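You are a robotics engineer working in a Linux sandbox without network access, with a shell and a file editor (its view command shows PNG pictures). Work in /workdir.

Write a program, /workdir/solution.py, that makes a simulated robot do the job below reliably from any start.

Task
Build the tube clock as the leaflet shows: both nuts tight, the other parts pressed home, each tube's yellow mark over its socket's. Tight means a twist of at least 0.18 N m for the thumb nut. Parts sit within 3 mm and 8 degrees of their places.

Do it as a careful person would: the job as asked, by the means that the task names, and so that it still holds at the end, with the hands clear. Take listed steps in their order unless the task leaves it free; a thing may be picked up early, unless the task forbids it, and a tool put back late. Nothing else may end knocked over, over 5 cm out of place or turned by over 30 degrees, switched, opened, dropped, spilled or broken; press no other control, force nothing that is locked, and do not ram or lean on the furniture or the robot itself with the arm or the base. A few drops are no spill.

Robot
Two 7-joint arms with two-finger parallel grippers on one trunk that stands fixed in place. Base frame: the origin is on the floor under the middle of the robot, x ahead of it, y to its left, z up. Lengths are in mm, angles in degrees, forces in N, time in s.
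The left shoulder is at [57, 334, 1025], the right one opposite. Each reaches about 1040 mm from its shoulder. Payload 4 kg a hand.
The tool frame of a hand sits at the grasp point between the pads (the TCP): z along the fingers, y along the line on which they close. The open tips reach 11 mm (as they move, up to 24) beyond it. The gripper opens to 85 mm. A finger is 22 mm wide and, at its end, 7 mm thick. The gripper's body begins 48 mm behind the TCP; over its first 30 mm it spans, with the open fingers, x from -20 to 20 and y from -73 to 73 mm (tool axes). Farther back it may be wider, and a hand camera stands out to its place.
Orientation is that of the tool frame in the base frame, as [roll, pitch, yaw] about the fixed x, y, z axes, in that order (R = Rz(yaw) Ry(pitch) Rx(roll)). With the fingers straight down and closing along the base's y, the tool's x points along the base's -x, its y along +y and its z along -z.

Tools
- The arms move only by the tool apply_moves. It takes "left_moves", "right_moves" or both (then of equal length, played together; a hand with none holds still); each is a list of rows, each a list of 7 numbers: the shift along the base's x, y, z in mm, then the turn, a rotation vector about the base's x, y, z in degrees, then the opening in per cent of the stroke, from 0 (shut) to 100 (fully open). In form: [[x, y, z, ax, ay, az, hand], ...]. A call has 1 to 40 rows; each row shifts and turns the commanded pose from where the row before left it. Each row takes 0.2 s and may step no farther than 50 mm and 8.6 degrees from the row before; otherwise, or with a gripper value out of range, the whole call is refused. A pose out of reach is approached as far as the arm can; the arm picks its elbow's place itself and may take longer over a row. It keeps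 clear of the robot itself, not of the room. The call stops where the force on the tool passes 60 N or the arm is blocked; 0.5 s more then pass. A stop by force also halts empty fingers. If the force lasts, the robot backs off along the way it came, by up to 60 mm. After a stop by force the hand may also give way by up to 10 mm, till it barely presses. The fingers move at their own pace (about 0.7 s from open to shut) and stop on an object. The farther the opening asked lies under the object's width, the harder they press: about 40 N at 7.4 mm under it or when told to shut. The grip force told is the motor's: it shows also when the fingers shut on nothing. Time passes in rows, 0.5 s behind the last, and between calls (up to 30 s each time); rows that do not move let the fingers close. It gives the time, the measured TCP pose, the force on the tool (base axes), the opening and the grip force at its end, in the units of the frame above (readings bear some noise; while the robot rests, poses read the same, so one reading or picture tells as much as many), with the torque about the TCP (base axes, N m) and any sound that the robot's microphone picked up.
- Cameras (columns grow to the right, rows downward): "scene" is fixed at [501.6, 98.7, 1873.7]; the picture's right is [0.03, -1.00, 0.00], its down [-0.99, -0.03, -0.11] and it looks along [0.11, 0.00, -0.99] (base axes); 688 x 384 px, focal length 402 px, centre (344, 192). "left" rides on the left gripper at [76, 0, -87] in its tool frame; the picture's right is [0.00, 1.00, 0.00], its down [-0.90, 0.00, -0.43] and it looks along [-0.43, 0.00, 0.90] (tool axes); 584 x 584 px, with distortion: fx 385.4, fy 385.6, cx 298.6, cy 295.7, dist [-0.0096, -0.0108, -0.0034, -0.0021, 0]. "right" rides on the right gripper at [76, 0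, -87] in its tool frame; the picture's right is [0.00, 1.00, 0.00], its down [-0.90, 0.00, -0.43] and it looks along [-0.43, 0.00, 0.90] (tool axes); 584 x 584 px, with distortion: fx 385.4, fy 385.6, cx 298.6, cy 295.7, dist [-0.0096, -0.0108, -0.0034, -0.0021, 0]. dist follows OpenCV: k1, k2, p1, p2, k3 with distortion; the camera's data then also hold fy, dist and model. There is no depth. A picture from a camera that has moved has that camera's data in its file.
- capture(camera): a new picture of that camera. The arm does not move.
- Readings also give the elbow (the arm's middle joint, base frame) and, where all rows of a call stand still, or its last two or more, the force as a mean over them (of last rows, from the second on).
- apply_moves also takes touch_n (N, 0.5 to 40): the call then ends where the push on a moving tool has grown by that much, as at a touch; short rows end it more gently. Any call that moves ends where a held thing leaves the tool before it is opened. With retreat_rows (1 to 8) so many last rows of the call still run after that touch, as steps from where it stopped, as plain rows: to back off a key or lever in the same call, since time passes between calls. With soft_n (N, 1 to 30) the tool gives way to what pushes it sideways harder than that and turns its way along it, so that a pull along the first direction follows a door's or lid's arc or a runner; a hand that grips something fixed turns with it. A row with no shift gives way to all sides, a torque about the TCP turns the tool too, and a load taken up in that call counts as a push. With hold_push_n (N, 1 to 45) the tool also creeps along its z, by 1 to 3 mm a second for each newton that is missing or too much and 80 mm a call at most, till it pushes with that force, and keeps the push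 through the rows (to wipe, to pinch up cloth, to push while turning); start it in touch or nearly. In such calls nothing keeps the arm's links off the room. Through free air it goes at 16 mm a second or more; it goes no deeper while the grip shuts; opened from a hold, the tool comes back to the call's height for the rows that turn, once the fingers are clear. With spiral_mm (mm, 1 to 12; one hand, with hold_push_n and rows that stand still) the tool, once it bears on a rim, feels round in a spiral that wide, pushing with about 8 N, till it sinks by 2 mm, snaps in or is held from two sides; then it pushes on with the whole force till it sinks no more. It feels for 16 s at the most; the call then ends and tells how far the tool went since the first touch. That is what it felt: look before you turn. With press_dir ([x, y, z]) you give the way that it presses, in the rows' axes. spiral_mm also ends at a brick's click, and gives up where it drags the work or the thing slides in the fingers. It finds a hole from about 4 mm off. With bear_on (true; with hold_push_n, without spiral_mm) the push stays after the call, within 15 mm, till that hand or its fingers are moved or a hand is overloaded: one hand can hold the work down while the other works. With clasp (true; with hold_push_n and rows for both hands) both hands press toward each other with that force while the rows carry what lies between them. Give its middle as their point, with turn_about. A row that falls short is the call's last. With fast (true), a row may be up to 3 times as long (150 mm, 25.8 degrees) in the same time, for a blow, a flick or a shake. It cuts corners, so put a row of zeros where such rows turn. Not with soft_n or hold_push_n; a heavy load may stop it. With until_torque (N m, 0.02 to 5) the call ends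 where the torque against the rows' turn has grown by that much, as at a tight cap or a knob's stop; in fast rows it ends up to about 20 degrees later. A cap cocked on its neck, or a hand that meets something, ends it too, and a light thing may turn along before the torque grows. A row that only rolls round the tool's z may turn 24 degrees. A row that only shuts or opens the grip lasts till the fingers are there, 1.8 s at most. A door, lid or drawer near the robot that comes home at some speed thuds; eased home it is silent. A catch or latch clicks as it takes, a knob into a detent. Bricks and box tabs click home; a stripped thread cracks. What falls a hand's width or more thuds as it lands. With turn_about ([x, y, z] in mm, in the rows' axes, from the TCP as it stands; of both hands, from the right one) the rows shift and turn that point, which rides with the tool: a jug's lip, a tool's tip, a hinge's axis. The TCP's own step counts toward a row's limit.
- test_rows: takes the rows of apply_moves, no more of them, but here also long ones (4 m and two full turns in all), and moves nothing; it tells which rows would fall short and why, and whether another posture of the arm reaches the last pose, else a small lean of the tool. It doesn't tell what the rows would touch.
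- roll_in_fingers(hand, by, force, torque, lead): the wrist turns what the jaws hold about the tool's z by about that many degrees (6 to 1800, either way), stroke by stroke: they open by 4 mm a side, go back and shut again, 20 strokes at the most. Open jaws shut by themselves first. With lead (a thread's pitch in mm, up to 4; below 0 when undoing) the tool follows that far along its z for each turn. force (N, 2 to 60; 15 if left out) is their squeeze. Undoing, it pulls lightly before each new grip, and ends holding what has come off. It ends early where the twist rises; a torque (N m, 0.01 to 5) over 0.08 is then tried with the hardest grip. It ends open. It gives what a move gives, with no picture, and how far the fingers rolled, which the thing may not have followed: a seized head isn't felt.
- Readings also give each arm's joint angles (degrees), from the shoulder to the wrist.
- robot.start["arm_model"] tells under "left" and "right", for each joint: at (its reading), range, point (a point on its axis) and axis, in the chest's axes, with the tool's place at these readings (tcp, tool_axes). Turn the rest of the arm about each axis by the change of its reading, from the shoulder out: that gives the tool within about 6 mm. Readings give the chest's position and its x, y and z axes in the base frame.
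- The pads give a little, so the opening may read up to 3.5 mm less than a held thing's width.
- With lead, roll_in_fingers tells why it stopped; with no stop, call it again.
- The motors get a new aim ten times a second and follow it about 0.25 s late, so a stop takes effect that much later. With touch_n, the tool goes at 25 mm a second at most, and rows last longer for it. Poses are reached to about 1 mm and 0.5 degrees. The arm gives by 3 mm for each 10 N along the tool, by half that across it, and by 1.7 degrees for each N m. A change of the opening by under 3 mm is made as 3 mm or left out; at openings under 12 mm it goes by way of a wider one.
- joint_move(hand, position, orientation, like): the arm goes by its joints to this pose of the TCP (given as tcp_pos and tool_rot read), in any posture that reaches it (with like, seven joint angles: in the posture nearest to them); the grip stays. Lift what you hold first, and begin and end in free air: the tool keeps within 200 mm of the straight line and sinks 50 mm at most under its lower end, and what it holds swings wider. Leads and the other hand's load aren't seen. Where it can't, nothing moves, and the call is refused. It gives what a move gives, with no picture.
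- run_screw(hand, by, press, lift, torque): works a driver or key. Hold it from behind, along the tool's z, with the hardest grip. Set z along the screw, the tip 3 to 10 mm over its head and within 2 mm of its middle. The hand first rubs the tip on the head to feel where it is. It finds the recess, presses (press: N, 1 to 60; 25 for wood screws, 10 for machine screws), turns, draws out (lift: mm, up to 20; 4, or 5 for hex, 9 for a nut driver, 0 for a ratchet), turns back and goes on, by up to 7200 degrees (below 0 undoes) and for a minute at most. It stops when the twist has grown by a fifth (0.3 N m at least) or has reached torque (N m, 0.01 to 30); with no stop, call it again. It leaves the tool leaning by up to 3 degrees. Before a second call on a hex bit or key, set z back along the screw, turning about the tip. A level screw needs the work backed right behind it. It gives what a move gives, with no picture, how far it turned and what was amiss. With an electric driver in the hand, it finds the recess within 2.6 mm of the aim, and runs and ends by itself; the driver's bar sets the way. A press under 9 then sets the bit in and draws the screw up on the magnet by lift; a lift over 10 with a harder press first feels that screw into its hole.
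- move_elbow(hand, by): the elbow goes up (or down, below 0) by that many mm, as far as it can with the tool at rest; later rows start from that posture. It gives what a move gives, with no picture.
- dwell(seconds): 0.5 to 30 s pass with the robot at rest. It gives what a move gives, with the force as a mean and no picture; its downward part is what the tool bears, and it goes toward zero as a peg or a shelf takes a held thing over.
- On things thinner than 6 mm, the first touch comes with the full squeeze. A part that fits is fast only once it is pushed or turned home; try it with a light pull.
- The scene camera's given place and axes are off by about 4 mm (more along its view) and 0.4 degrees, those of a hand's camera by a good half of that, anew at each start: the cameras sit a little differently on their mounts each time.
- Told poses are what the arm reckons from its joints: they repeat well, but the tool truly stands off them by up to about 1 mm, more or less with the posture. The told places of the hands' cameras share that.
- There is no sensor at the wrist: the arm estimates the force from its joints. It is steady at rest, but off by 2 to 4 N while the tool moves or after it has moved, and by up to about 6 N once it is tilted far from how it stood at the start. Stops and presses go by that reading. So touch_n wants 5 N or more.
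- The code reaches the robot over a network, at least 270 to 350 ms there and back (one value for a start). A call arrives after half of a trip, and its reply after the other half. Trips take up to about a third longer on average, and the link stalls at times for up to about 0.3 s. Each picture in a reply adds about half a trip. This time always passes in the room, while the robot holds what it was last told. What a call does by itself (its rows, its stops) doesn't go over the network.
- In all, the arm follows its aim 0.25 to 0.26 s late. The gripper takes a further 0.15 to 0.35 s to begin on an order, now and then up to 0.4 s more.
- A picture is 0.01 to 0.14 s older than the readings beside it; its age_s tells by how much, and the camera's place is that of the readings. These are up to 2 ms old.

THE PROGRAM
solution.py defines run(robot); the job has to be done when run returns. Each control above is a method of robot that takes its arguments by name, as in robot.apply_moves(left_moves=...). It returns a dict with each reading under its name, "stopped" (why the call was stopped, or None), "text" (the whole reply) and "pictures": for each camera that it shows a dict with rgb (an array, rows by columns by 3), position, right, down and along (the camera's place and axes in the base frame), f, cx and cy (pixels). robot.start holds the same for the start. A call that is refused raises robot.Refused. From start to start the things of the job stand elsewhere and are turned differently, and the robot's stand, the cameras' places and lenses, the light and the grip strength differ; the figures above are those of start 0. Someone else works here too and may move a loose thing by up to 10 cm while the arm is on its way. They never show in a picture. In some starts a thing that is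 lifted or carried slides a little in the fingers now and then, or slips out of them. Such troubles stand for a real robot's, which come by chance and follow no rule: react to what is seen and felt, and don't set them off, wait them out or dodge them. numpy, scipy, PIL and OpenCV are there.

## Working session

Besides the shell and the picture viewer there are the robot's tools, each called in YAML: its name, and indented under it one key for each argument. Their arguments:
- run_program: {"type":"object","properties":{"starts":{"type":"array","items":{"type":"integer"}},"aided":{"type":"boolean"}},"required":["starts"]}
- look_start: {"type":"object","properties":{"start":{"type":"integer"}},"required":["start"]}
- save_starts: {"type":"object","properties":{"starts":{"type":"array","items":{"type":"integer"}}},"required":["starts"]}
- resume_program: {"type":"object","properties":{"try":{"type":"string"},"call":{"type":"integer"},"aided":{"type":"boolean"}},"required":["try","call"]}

Start 0 reads:
t: 0.0
left_tcp_pos: [404.9, 217.1, 1085.3]
left_tool_rot: [-180.0, -0.1, 179.9]
left_contact_force: [0.0, 0.0, 0.0]
left_torque: [0.0, 0.0, 0.0]
left_width: 85.1
left_gripper_force: 0.1
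left_joint angles: [-38.4, 26.8, -85.3, 90.0, 26.6, 88.0, 132.6]
left_elbow: [197.0, 452.9, 1403.0]
right_tcp_pos: [447.3, -107.0, 1061.1]
right_tool_rot: [-180.0, 0.0, 179.9]
right_contact_force: [0.0, 0.0, 0.0]
right_torque: [0.0, 0.0, 0.0]
right_width: 85.1
right_gripper_force: 0.1
right_joint angles: [12.2, 21.2, -26.2, 79.8, 9.3, 81.1, 141.7]
right_elbow: [207.0, -304.0, 1418.1]
chest position: [-0.0, -0.0, 1024.7]
chest axes: [[1.0, -0.0002, 0.0], [0.0002, 1.0, 0.0], [0.0, 0.0, 1.0]]
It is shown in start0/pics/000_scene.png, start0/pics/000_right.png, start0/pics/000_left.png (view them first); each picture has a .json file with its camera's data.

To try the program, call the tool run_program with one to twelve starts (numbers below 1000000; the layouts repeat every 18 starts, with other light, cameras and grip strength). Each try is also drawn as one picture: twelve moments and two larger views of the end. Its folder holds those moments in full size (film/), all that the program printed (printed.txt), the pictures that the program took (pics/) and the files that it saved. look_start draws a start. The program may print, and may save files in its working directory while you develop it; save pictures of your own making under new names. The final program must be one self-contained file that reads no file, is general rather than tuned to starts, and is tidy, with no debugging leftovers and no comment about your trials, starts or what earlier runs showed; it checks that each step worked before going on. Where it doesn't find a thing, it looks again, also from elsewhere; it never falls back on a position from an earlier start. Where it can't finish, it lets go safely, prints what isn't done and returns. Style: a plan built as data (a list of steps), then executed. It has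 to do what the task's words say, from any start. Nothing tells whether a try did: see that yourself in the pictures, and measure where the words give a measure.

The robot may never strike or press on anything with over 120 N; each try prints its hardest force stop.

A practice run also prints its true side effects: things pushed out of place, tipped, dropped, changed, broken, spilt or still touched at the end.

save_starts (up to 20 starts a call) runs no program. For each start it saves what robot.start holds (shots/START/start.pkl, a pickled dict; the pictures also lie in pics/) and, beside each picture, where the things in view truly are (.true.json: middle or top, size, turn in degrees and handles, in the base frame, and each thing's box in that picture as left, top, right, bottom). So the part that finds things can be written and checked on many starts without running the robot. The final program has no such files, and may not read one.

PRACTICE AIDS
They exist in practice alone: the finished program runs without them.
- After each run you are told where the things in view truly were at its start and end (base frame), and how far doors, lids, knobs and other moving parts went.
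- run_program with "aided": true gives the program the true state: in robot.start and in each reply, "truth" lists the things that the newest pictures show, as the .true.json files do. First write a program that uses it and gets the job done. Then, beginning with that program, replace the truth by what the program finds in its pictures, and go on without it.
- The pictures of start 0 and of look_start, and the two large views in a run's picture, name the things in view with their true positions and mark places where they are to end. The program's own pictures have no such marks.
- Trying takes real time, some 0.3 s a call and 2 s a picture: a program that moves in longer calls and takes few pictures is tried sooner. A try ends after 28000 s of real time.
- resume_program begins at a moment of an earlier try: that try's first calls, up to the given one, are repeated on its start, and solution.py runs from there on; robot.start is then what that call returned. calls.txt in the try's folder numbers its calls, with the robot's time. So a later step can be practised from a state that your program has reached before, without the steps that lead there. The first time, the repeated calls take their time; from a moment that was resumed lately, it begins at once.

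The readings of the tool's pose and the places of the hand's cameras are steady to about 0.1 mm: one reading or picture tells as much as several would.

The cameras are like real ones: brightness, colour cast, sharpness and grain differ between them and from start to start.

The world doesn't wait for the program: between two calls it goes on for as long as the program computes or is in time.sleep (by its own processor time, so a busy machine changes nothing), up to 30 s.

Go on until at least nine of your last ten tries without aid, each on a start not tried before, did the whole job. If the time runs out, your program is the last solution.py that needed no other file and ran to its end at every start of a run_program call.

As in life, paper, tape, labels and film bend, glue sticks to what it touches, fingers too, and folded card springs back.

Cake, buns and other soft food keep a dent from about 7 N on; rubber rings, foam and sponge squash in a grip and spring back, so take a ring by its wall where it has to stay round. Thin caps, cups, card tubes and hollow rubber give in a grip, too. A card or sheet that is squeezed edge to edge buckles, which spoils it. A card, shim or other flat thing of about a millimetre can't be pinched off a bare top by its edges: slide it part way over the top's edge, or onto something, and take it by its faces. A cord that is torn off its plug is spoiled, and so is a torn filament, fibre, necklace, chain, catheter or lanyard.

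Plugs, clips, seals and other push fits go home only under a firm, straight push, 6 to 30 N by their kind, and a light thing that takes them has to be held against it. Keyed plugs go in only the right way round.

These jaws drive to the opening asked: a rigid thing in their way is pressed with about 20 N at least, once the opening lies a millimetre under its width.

```bash
cd /workdir; ls -laR . | head -50; cat start0/pics/*.json; nproc; free -g; python3 -c "import cv2, numpy, scipy; print(cv2.__version__, numpy.__version__, scipy.__version__)"
```

```text
.:
total 16
drwxr-xr-x  4 agent agent 4096 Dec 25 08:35 .
drwxr-xr-x 22 root  root  4096 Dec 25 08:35 ..
drwxr-xr-x  2 agent agent 4096 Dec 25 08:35 pics
drwxr-xr-x  3 agent agent 4096 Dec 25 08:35 start0

./pics:
total 8
drwxr-xr-x 2 agent agent 4096 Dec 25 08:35 .
drwxr-xr-x 4 agent agent 4096 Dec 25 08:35 ..

./start0:
total 12
drwxr-xr-x 3 agent agent 4096 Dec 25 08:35 .
drwxr-xr-x 4 agent agent 4096 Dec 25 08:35 ..
drwxr-xr-x 2 agent agent 4096 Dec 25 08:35 pics

./start0/pics:
total 1292
drwxr-xr-x 2 agent agent   4096 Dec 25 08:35 .
drwxr-xr-x 3 agent agent   4096 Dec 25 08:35 ..
-rw-r--r-- 1 agent agent    273 Jan  1  1970 000_left.json
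-rw-r--r-- 1 agent agent 425383 Jan  1  1970 000_left.png
-rw-r--r-- 1 agent agent    277 Jan  1  1970 000_right.json
-rw-r--r-- 1 agent agent 483471 Jan  1  1970 000_right.png
-rw-r--r-- 1 agent agent    195 Jan  1  1970 000_scene.json
-rw-r--r-- 1 agent agent 386704 Jan  1  1970 000_scene.png
{"position": [328.9, 217.1, 1172.0], "right": [0.0021, 1.0, -0.0011], "down": [0.904, -0.0014, 0.4275], "along": [0.4275, -0.002, -0.904], "f": 385.4, "cx": 298.6, "cy": 295.7, "fy": 385.6, "dist": [-0.0096, -0.0108, -0.0034, -0.0021, 0], "model": "radial", "age_s": 0.042}{"position": [372.0, -106.9, 1148.8], "right": [0.0014, 1.0, -0.0003], "down": [0.9034, -0.0011, 0.4289], "along": [0.4289, -0.0009, -0.9034], "f": 385.4, "cx": 298.6, "cy": 295.7, "fy": 385.6, "dist": [-0.0096, -0.0108, -0.0034, -0.0021, 0], "model": "radial", "age_s": 0.023}{"position": [501.6, 98.7, 1873.7], "right": [0.0288, -0.9996, 0.0], "down": [-0.9932, -0.0286, -0.1133], "along": [0.1132, 0.0033, -0.9936], "f": 402.0, "cx": 344.0, "cy": 192.0, "age_s": 0.036}2
               total        used        free      shared  buff/cache   available
Mem:               3           0           3           0           0           3
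Swap:              0           0           0
4.12.0 2.3.5 1.16.1
```

View /workdir/start0/pics/000_scene.png

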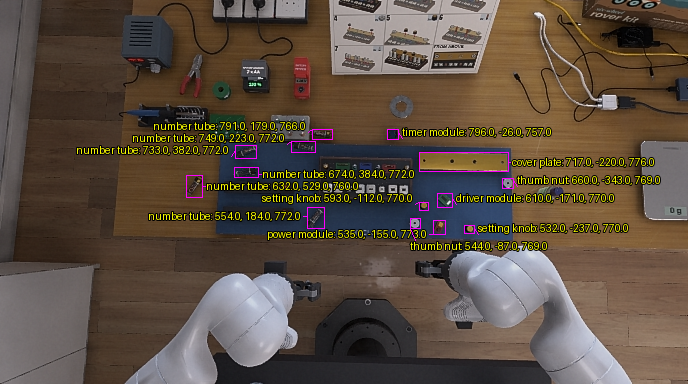

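View /workdir/start0/pics/000_right.png

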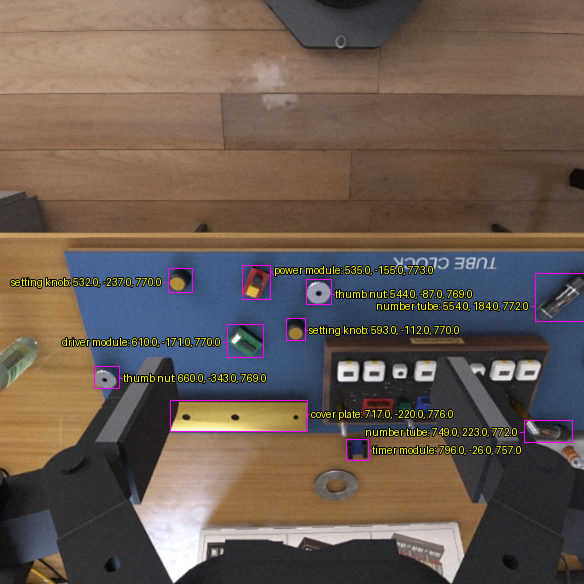

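View /workdir/start0/pics/000_left.png

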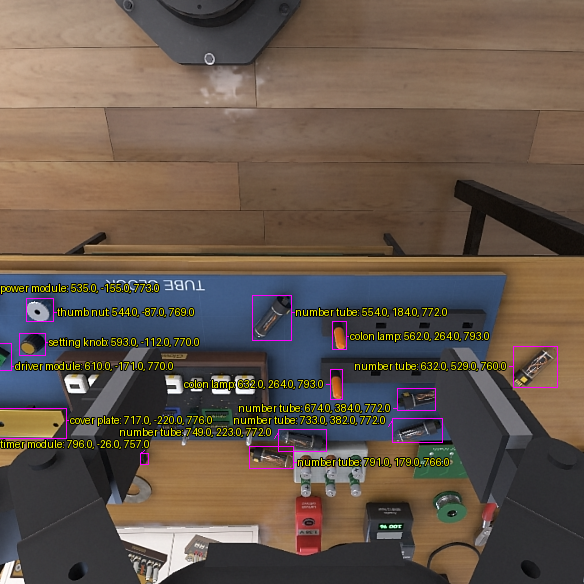

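save_starts:
  starts: [0,1,2,3,4,5,6,7,8,9,10,11,12,13,14,15,16,17]

```text
shots/0: start.pkl, pics/000_scene.true.json, pics/000_right.true.json, pics/000_left.true.json
shots/1: start.pkl, pics/000_scene.true.json, pics/000_right.true.json, pics/000_left.true.json
shots/2: start.pkl, pics/000_scene.true.json, pics/000_right.true.json, pics/000_left.true.json
shots/3: start.pkl, pics/000_scene.true.json, pics/000_right.true.json, pics/000_left.true.json
shots/4: start.pkl, pics/000_scene.true.json, pics/000_right.true.json, pics/000_left.true.json
shots/5: start.pkl, pics/000_scene.true.json, pics/000_right.true.json, pics/000_left.true.json
shots/6: start.pkl, pics/000_scene.true.json, pics/000_right.true.json, pics/000_left.true.json
shots/7: start.pkl, pics/000_scene.true.json, pics/000_right.true.json, pics/000_left.true.json
shots/8: start.pkl, pics/000_scene.true.json, pics/000_right.true.json, pics/000_left.true.json
shots/9: start.pkl, pics/000_scene.true.json, pics/000_right.true.json, pics/000_left.true.json
shots/10: start.pkl, pics/000_scene.true.json, pics/000_right.true.json, pics/000_left.true.json
shots/11: start.pkl, pics/000_scene.true.json, pics/000_right.true.json, pics/000_left.true.json
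shots/12: start.pkl, pics/000_scene.true.json, pics/000_right.true.json, pics/000_left.true.json
shots/13: start.pkl, pics/000_scene.true.json, pics/000_right.true.json, pics/000_left.true.json
shots/14: start.pkl, pics/000_scene.true.json, pics/000_right.true.json, pics/000_left.true.json
shots/15: start.pkl, pics/000_scene.true.json, pics/000_right.true.json, pics/000_left.true.json
shots/16: start.pkl, pics/000_scene.true.json, pics/000_right.true.json, pics/000_left.true.json
shots/17: start.pkl, pics/000_scene.true.json, pics/000_right.true.json, pics/000_left.true.json
```

```bash
cd /workdir; ls -R shots/0; cat shots/0/pics/000_scene.true.json; echo; cat shots/0/pics/000_left.true.json; echo; cat shots/0/pics/000_right.true.json; python3 -c "
import pickle
d=pickle.load(open('shots/0/start.pkl','rb'))
for k,v in d.items():
    if k=='pictures':
        for c,p in v.items(): print(c,{a:(b.shape if hasattr(b,'shape') else b) for a,b in p.items()})
    else: print(k,v)
"
```

```text
shots/0:
pics
start.pkl

shots/0/pics:
000_left.json
000_left.png
000_left.true.json
000_right.json
000_right.png
000_right.true.json
000_scene.json
000_scene.png
000_scene.true.json
{"time_s": 0.0, "things": [{"name": "cover plate", "centre": [717.0, -220.0, 776.0], "size": [244.0, 48.0, 5.0], "yaw": -90.0, "tilt": 0, "foot_top_z": [774.0, 779.0], "box": [419, 152, 508, 171]}, {"name": "driver module", "centre": [610.0, -171.0, 770.0], "size": [34.0, 24.0, 15.0], "yaw": -132.0, "tilt": 0, "foot_top_z": [762.0, 777.0], "box": [437, 193, 452, 207]}, {"name": "timer module", "centre": [796.0, -26.0, 757.0], "size": [28.0, 28.0, 14.0], "yaw": 5.0, "tilt": 180, "foot_top_z": [750.0, 764.0], "box": [387, 129, 398, 139]}, {"name": "power module", "centre": [535.0, -155.0, 773.0], "size": [32.0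, 20.0, 22.0], "yaw": 156.0, "tilt": 0, "foot_top_z": [762.0, 783.0], "box": [433, 220, 445, 234]}, {"name": "thumb nut", "centre": [544.0, -87.0, 769.0], "size": [26.0, 26.0, 15.0], "yaw": 25.0, "tilt": 0, "foot_top_z": [762.0, 777.0], "box": [410, 218, 420, 228]}, {"name": "setting knob", "centre": [532.0, -237.0, 770.0], "size": [22.0, 22.0, 17.0], "yaw": 96.0, "tilt": 0, "foot_top_z": [762.0, 779.0], "box": [464, 225, 474, 233]}, {"name": "colon lamp", "centre": [562.0, 264.0, 793.0], "size": [12.0, 12.0, 54.0], "yaw": -90.0, "tilt": 0, "foot_top_z": [766.0, 820.0]}, {"name": "thumb nut", "centre": [660.0, -343.0, 769.0], "size": [26.0, 26.0, 15.0], "yaw": 175.0, "tilt": 0, "foot_top_z": [762.0, 777.0], "box": [502, 178, 513, 188]}, {"name": "setting knob", "centre": [593.0, -112.0, 770.0], "size": [22.0, 22.0, 17.0], "yaw": 140.0, "tilt": 0, "foot_top_z": [762.0, 779.0], "box": [419, 202, 428, 210]}, {"name": "colon lamp", "centre": [632.0, 264.0, 793.0], "size": [12.0, 12.0, 54.0], "yaw": -90.0, "tilt": 0, "foot_top_z": [766.0, 820.0]}, {"name": "number tube", "centre": [554.0, 184.0, 772.0], "size": [21.0, 21.0, 70.0], "yaw": -118.0, "tilt": 91, "foot_top_z": [759.0, 785.0], "box": [307, 207, 324, 228]}, {"name": "number tube", "centre": [674.0, 384.0, 772.0], "size": [21.0, 21.0, 70.0], "yaw": -175.0, "tilt": 91, "foot_top_z": [759.0, 785.0], "box": [234, 167, 258, 177]}, {"name": "number tube", "centre": [733.0, 382.0, 772.0], "size": [21.0, 21.0, 70.0], "yaw": -148.0, "tilt": 91, "foot_top_z": [759.0, 785.0], "box": [235, 145, 256, 158]}, {"name": "number tube", "centre": [749.0, 223.0, 772.0], "size": [21.0, 21.0, 70.0], "yaw": 175.0, "tilt": 91, "foot_top_z": [759.0, 785.0], "box": [291, 141, 315, 152]}, {"name": "number tube", "centre": [632.0, 529.0, 760.0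], "size": [21.0, 21.0, 70.0], "yaw": 58.0, "tilt": 91, "foot_top_z": [745.0, 775.0], "box": [186, 175, 202, 197]}, {"name": "number tube", "centre": [791.0, 179.0, 766.0], "size": [21.0, 21.0, 70.0], "yaw": -3.0, "tilt": 77, "foot_top_z": [747.0, 786.0], "box": [312, 129, 332, 139]}]}
{"time_s": 0.0, "things": [{"name": "cover plate", "centre": [717.0, -220.0, 776.0], "size": [244.0, 48.0, 5.0], "yaw": -90.0, "tilt": 0, "foot_top_z": [774.0, 779.0], "box": [-6, 408, 66, 438]}, {"name": "driver module", "centre": [610.0, -171.0, 770.0], "size": [34.0, 24.0, 15.0], "yaw": -132.0, "tilt": 0, "foot_top_z": [762.0, 777.0], "box": [-7, 343, 11, 370]}, {"name": "timer module", "centre": [796.0, -26.0, 757.0], "size": [28.0, 28.0, 14.0], "yaw": 5.0, "tilt": 180, "foot_top_z": [750.0, 764.0], "box": [140, 453, 148, 464]}, {"name": "power module", "centre": [535.0, -155.0, 773.0], "size": [32.0, 20.0, 22.0], "yaw": 156.0, "tilt": 0, "foot_top_z": [762.0, 783.0], "box": [-7, 291, -4, 312]}, {"name": "thumb nut", "centre": [544.0, -87.0, 769.0], "size": [26.0, 26.0, 15.0], "yaw": 25.0, "tilt": 0, "foot_top_z": [762.0, 777.0], "box": [26, 298, 53, 321]}, {"name": "setting knob", "centre": [532.0, -237.0, 770.0], "size": [22.0, 22.0, 17.0], "yaw": 96.0, "tilt": 0, "foot_top_z": [762.0, 779.0]}, {"name": "colon lamp", "centre": [562.0, 264.0, 793.0], "size": [12.0, 12.0, 54.0], "yaw": -90.0, "tilt": 0, "foot_top_z": [766.0, 820.0], "box": [332, 321, 346, 349]}, {"name": "thumb nut", "centre": [660.0, -343.0, 769.0], "size": [26.0, 26.0, 15.0], "yaw": 175.0, "tilt": 0, "foot_top_z": [762.0, 777.0]}, {"name": "setting knob", "centre": [593.0, -112.0, 770.0], "size": [22.0, 22.0, 17.0], "yaw": 140.0, "tilt": 0, "foot_top_z": [762.0, 779.0], "box": [19, 333, 45, 355]}, {"name": "colon lamp",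 "centre": [632.0, 264.0, 793.0], "size": [12.0, 12.0, 54.0], "yaw": -90.0, "tilt": 0, "foot_top_z": [766.0, 820.0], "box": [330, 369, 342, 399]}, {"name": "number tube", "centre": [554.0, 184.0, 772.0], "size": [21.0, 21.0, 70.0], "yaw": -118.0, "tilt": 91, "foot_top_z": [759.0, 785.0], "box": [252, 295, 291, 340]}, {"name": "number tube", "centre": [674.0, 384.0, 772.0], "size": [21.0, 21.0, 70.0], "yaw": -175.0, "tilt": 91, "foot_top_z": [759.0, 785.0], "box": [397, 388, 435, 410]}, {"name": "number tube", "centre": [733.0, 382.0, 772.0], "size": [21.0, 21.0, 70.0], "yaw": -148.0, "tilt": 91, "foot_top_z": [759.0, 785.0], "box": [392, 418, 442, 442]}, {"name": "number tube", "centre": [749.0, 223.0, 772.0], "size": [21.0, 21.0, 70.0], "yaw": 175.0, "tilt": 91, "foot_top_z": [759.0, 785.0], "box": [278, 429, 326, 451]}, {"name": "number tube", "centre": [632.0, 529.0, 760.0], "size": [21.0, 21.0, 70.0], "yaw": 58.0, "tilt": 91, "foot_top_z": [745.0, 775.0], "box": [513, 346, 557, 387]}, {"name": "number tube", "centre": [791.0, 179.0, 766.0], "size": [21.0, 21.0, 70.0], "yaw": -3.0, "tilt": 77, "foot_top_z": [747.0, 786.0], "box": [249, 446, 293, 468]}]}
{"time_s": 0.0, "things": [{"name": "cover plate", "centre": [717.0, -220.0, 776.0], "size": [244.0, 48.0, 5.0], "yaw": -90.0, "tilt": 0, "foot_top_z": [774.0, 779.0], "box": [170, 400, 307, 431]}, {"name": "driver module", "centre": [610.0, -171.0, 770.0], "size": [34.0, 24.0, 15.0], "yaw": -132.0, "tilt": 0, "foot_top_z": [762.0, 777.0], "box": [227, 324, 263, 357]}, {"name": "timer module", "centre": [796.0, -26.0, 757.0], "size": [28.0, 28.0, 14.0], "yaw": 5.0, "tilt": 180, "foot_top_z": [750.0, 764.0], "box": [346, 439, 368, 460]}, {"name": "power module", "centre": [535.0, -155.0, 773.0], "size": [32.0, 20.0, 22.0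], "yaw": 156.0, "tilt": 0, "foot_top_z": [762.0, 783.0], "box": [242, 265, 270, 299]}, {"name": "thumb nut", "centre": [544.0, -87.0, 769.0], "size": [26.0, 26.0, 15.0], "yaw": 25.0, "tilt": 0, "foot_top_z": [762.0, 777.0], "box": [306, 279, 331, 304]}, {"name": "setting knob", "centre": [532.0, -237.0, 770.0], "size": [22.0, 22.0, 17.0], "yaw": 96.0, "tilt": 0, "foot_top_z": [762.0, 779.0], "box": [168, 268, 192, 292]}, {"name": "colon lamp", "centre": [562.0, 264.0, 793.0], "size": [12.0, 12.0, 54.0], "yaw": -90.0, "tilt": 0, "foot_top_z": [766.0, 820.0]}, {"name": "thumb nut", "centre": [660.0, -343.0, 769.0], "size": [26.0, 26.0, 15.0], "yaw": 175.0, "tilt": 0, "foot_top_z": [762.0, 777.0], "box": [94, 366, 119, 388]}, {"name": "setting knob", "centre": [593.0, -112.0, 770.0], "size": [22.0, 22.0, 17.0], "yaw": 140.0, "tilt": 0, "foot_top_z": [762.0, 779.0], "box": [286, 318, 305, 340]}, {"name": "colon lamp", "centre": [632.0, 264.0, 793.0], "size": [12.0, 12.0, 54.0], "yaw": -90.0, "tilt": 0, "foot_top_z": [766.0, 820.0]}, {"name": "number tube", "centre": [554.0, 184.0, 772.0], "size": [21.0, 21.0, 70.0], "yaw": -118.0, "tilt": 91, "foot_top_z": [759.0, 785.0], "box": [535, 273, 592, 321]}, {"name": "number tube", "centre": [674.0, 384.0, 772.0], "size": [21.0, 21.0, 70.0], "yaw": -175.0, "tilt": 91, "foot_top_z": [759.0, 785.0]}, {"name": "number tube", "centre": [733.0, 382.0, 772.0], "size": [21.0, 21.0, 70.0], "yaw": -148.0, "tilt": 91, "foot_top_z": [759.0, 785.0]}, {"name": "number tube", "centre": [749.0, 223.0, 772.0], "size": [21.0, 21.0, 70.0], "yaw": 175.0, "tilt": 91, "foot_top_z": [759.0, 785.0], "box": [524, 420, 572, 442]}, {"name": "number tube", "centre": [632.0, 529.0, 760.0], "size": [21.0, 21.0, 70.0], "yaw": 58.0, "tilt": 91, "foot_top_z": [745.0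, 775.0]}, {"name": "number tube", "centre": [791.0, 179.0, 766.0], "size": [21.0, 21.0, 70.0], "yaw": -3.0, "tilt": 77, "foot_top_z": [747.0, 786.0]}]}stopped None
text t: 0.0
left_tcp_pos: [404.9, 217.1, 1085.3]
left_tool_rot: [-180.0, -0.1, 179.9]
left_contact_force: [0.0, 0.0, 0.0]
left_torque: [0.0, 0.0, 0.0]
left_width: 85.1
left_gripper_force: 0.1
left_joint angles: [-38.4, 26.8, -85.3, 90.0, 26.6, 88.0, 132.6]
left_elbow: [197.0, 452.9, 1403.0]
right_tcp_pos: [447.3, -107.0, 1061.1]
right_tool_rot: [-180.0, 0.0, 179.9]
right_contact_force: [0.0, 0.0, 0.0]
right_torque: [0.0, 0.0, 0.0]
right_width: 85.1
right_gripper_force: 0.1
right_joint angles: [12.2, 21.2, -26.2, 79.8, 9.3, 81.1, 141.7]
right_elbow: [207.0, -304.0, 1418.1]
chest position: [-0.0, -0.0, 1024.7]
chest axes: [[1.0, -0.0002, 0.0], [0.0002, 1.0, 0.0], [0.0, 0.0, 1.0]]
t 0.0
left_tcp_pos [404.9, 217.1, 1085.3]
left_tool_rot [-180.0, -0.1, 179.9]
left_contact_force [0.0, 0.0, 0.0]
left_torque [0.0, 0.0, 0.0]
left_width 85.1
left_gripper_force 0.1
left_joint angles [-38.4, 26.8, -85.3, 90.0, 26.6, 88.0, 132.6]
left_elbow [197.0, 452.9, 1403.0]
right_tcp_pos [447.3, -107.0, 1061.1]
right_tool_rot [-180.0, 0.0, 179.9]
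right_contact_force [0.0, 0.0, 0.0]
right_torque [0.0, 0.0, 0.0]
right_width 85.1
right_gripper_force 0.1
right_joint angles [12.2, 21.2, -26.2, 79.8, 9.3, 81.1, 141.7]
right_elbow [207.0, -304.0, 1418.1]
chest position [-0.0, -0.0, 1024.7]
chest axes [[1.0, -0.0002, 0.0], [0.0002, 1.0, 0.0], [0.0, 0.0, 1.0]]
scene {'position': (3,), 'right': (3,), 'down': (3,), 'along': (3,), 'f': 402.0, 'cx': 344.0, 'cy': 192.0, 'age_s': 0.036, 'rgb': (384, 688, 3)}
right {'position': (3,), 'right': (3,), 'down': (3,), 'along': (3,), 'f': 385.4, 'cx': 298.6, 'cy': 295.7, 'fy': 385.6, 'dist': (5,), 'model': 'radial', 'age_s': 0.023, 'rgb': (584, 584, 3)}
left {'position': (3,), 'right': (3,), 'down': (3,), 'along': (3,), 'f': 385.4, 'cx': 298.6, 'cy': 295.7, 'fy': 385.6, 'dist': (5,), 'model': 'radial', 'age_s': 0.042, 'rgb': (584, 584, 3)}
arm_model {'left': {'at': [-38.35, 26.79, -85.31, 89.96, 26.62, 87.95, 132.63], 'range': [[-175.0, 175.0], [-126.0, 126.0], [-175.0, 175.0], [2.0, 145.0], [-175.0, 175.0], [-117.0, 117.0], [-175.0, 175.0]], 'point': [[60.0, 330.0, -128.4], [56.7, 334.2, 0.0], [127.1, 398.1, 187.8], [197.3, 453.0, 378.5], [334.1, 295.6, 373.8], [405.5, 217.5, 369.9], [405.2, 217.3, 202.5]], 'axis': [[0.0, 0.0, -1.0], [-0.6205, 0.7842, 0.0], [0.3535, 0.2797, 0.8926], [0.647, 0.6161, -0.4493], [0.6759, -0.7361, -0.0362], [0.7366, 0.6764, -0.0016], [-0.0015, -0.0007, -1.0]], 'slides': [False, False, False, False, False, False, False], 'tcp': [405.0, 217.2, 60.4], 'tool_axes': [[-1.0, 0.0012, 0.0015], [0.0012, 1.0, -0.0007], [-0.0015, -0.0007, -1.0]]}, 'right': {'at': [12.16, 21.17, -26.17, 79.85, 9.27, 81.12, 141.74], 'range': [[-175.0, 175.0], [-126.0, 126.0], [-175.0, 175.0], [2.0, 145.0], [-175.0, 175.0], [-117.0, 117.0], [-175.0, 175.0]], 'point': [[60.0, -330.0, -128.4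], [61.1, -335.3, 0.0], [136.7, -325.5, 196.2], [207.3, -304.5, 393.4], [365.3, -172.0, 362.2], [447.4, -107.1, 345.8], [447.2, -107.0, 178.3]], 'axis': [[0.0, 0.0, 1.0], [-0.2106, 0.9776, 0.0], [-0.353, -0.076, -0.9325], [-0.591, 0.7908, 0.1593], [-0.7762, -0.6113, 0.1546], [-0.6187, 0.7856, 0.0001], [0.0002, 0.0, 1.0]], 'slides': [False, False, False, False, False, False, False], 'tcp': [447.2, -107.0, 36.3], 'tool_axes': [[-1.0, 0.0007, 0.0002], [0.0007, 1.0, 0.0], [-0.0002, 0.0, -1.0]]}}
```

```bash
cd /workdir; python3 -c "
import cv2,numpy as np
ims=[cv2.imread(f'shots/{i}/pics/000_scene.png') for i in range(18)]
for k in range(3):
    rows=[np.hstack(ims[k*6+j*2:k*6+j*2+2]) for j in range(3)]
    cv2.imwrite(f'pics/sc{k}.png',np.vstack(rows))
"
```

```text
(no output)
```

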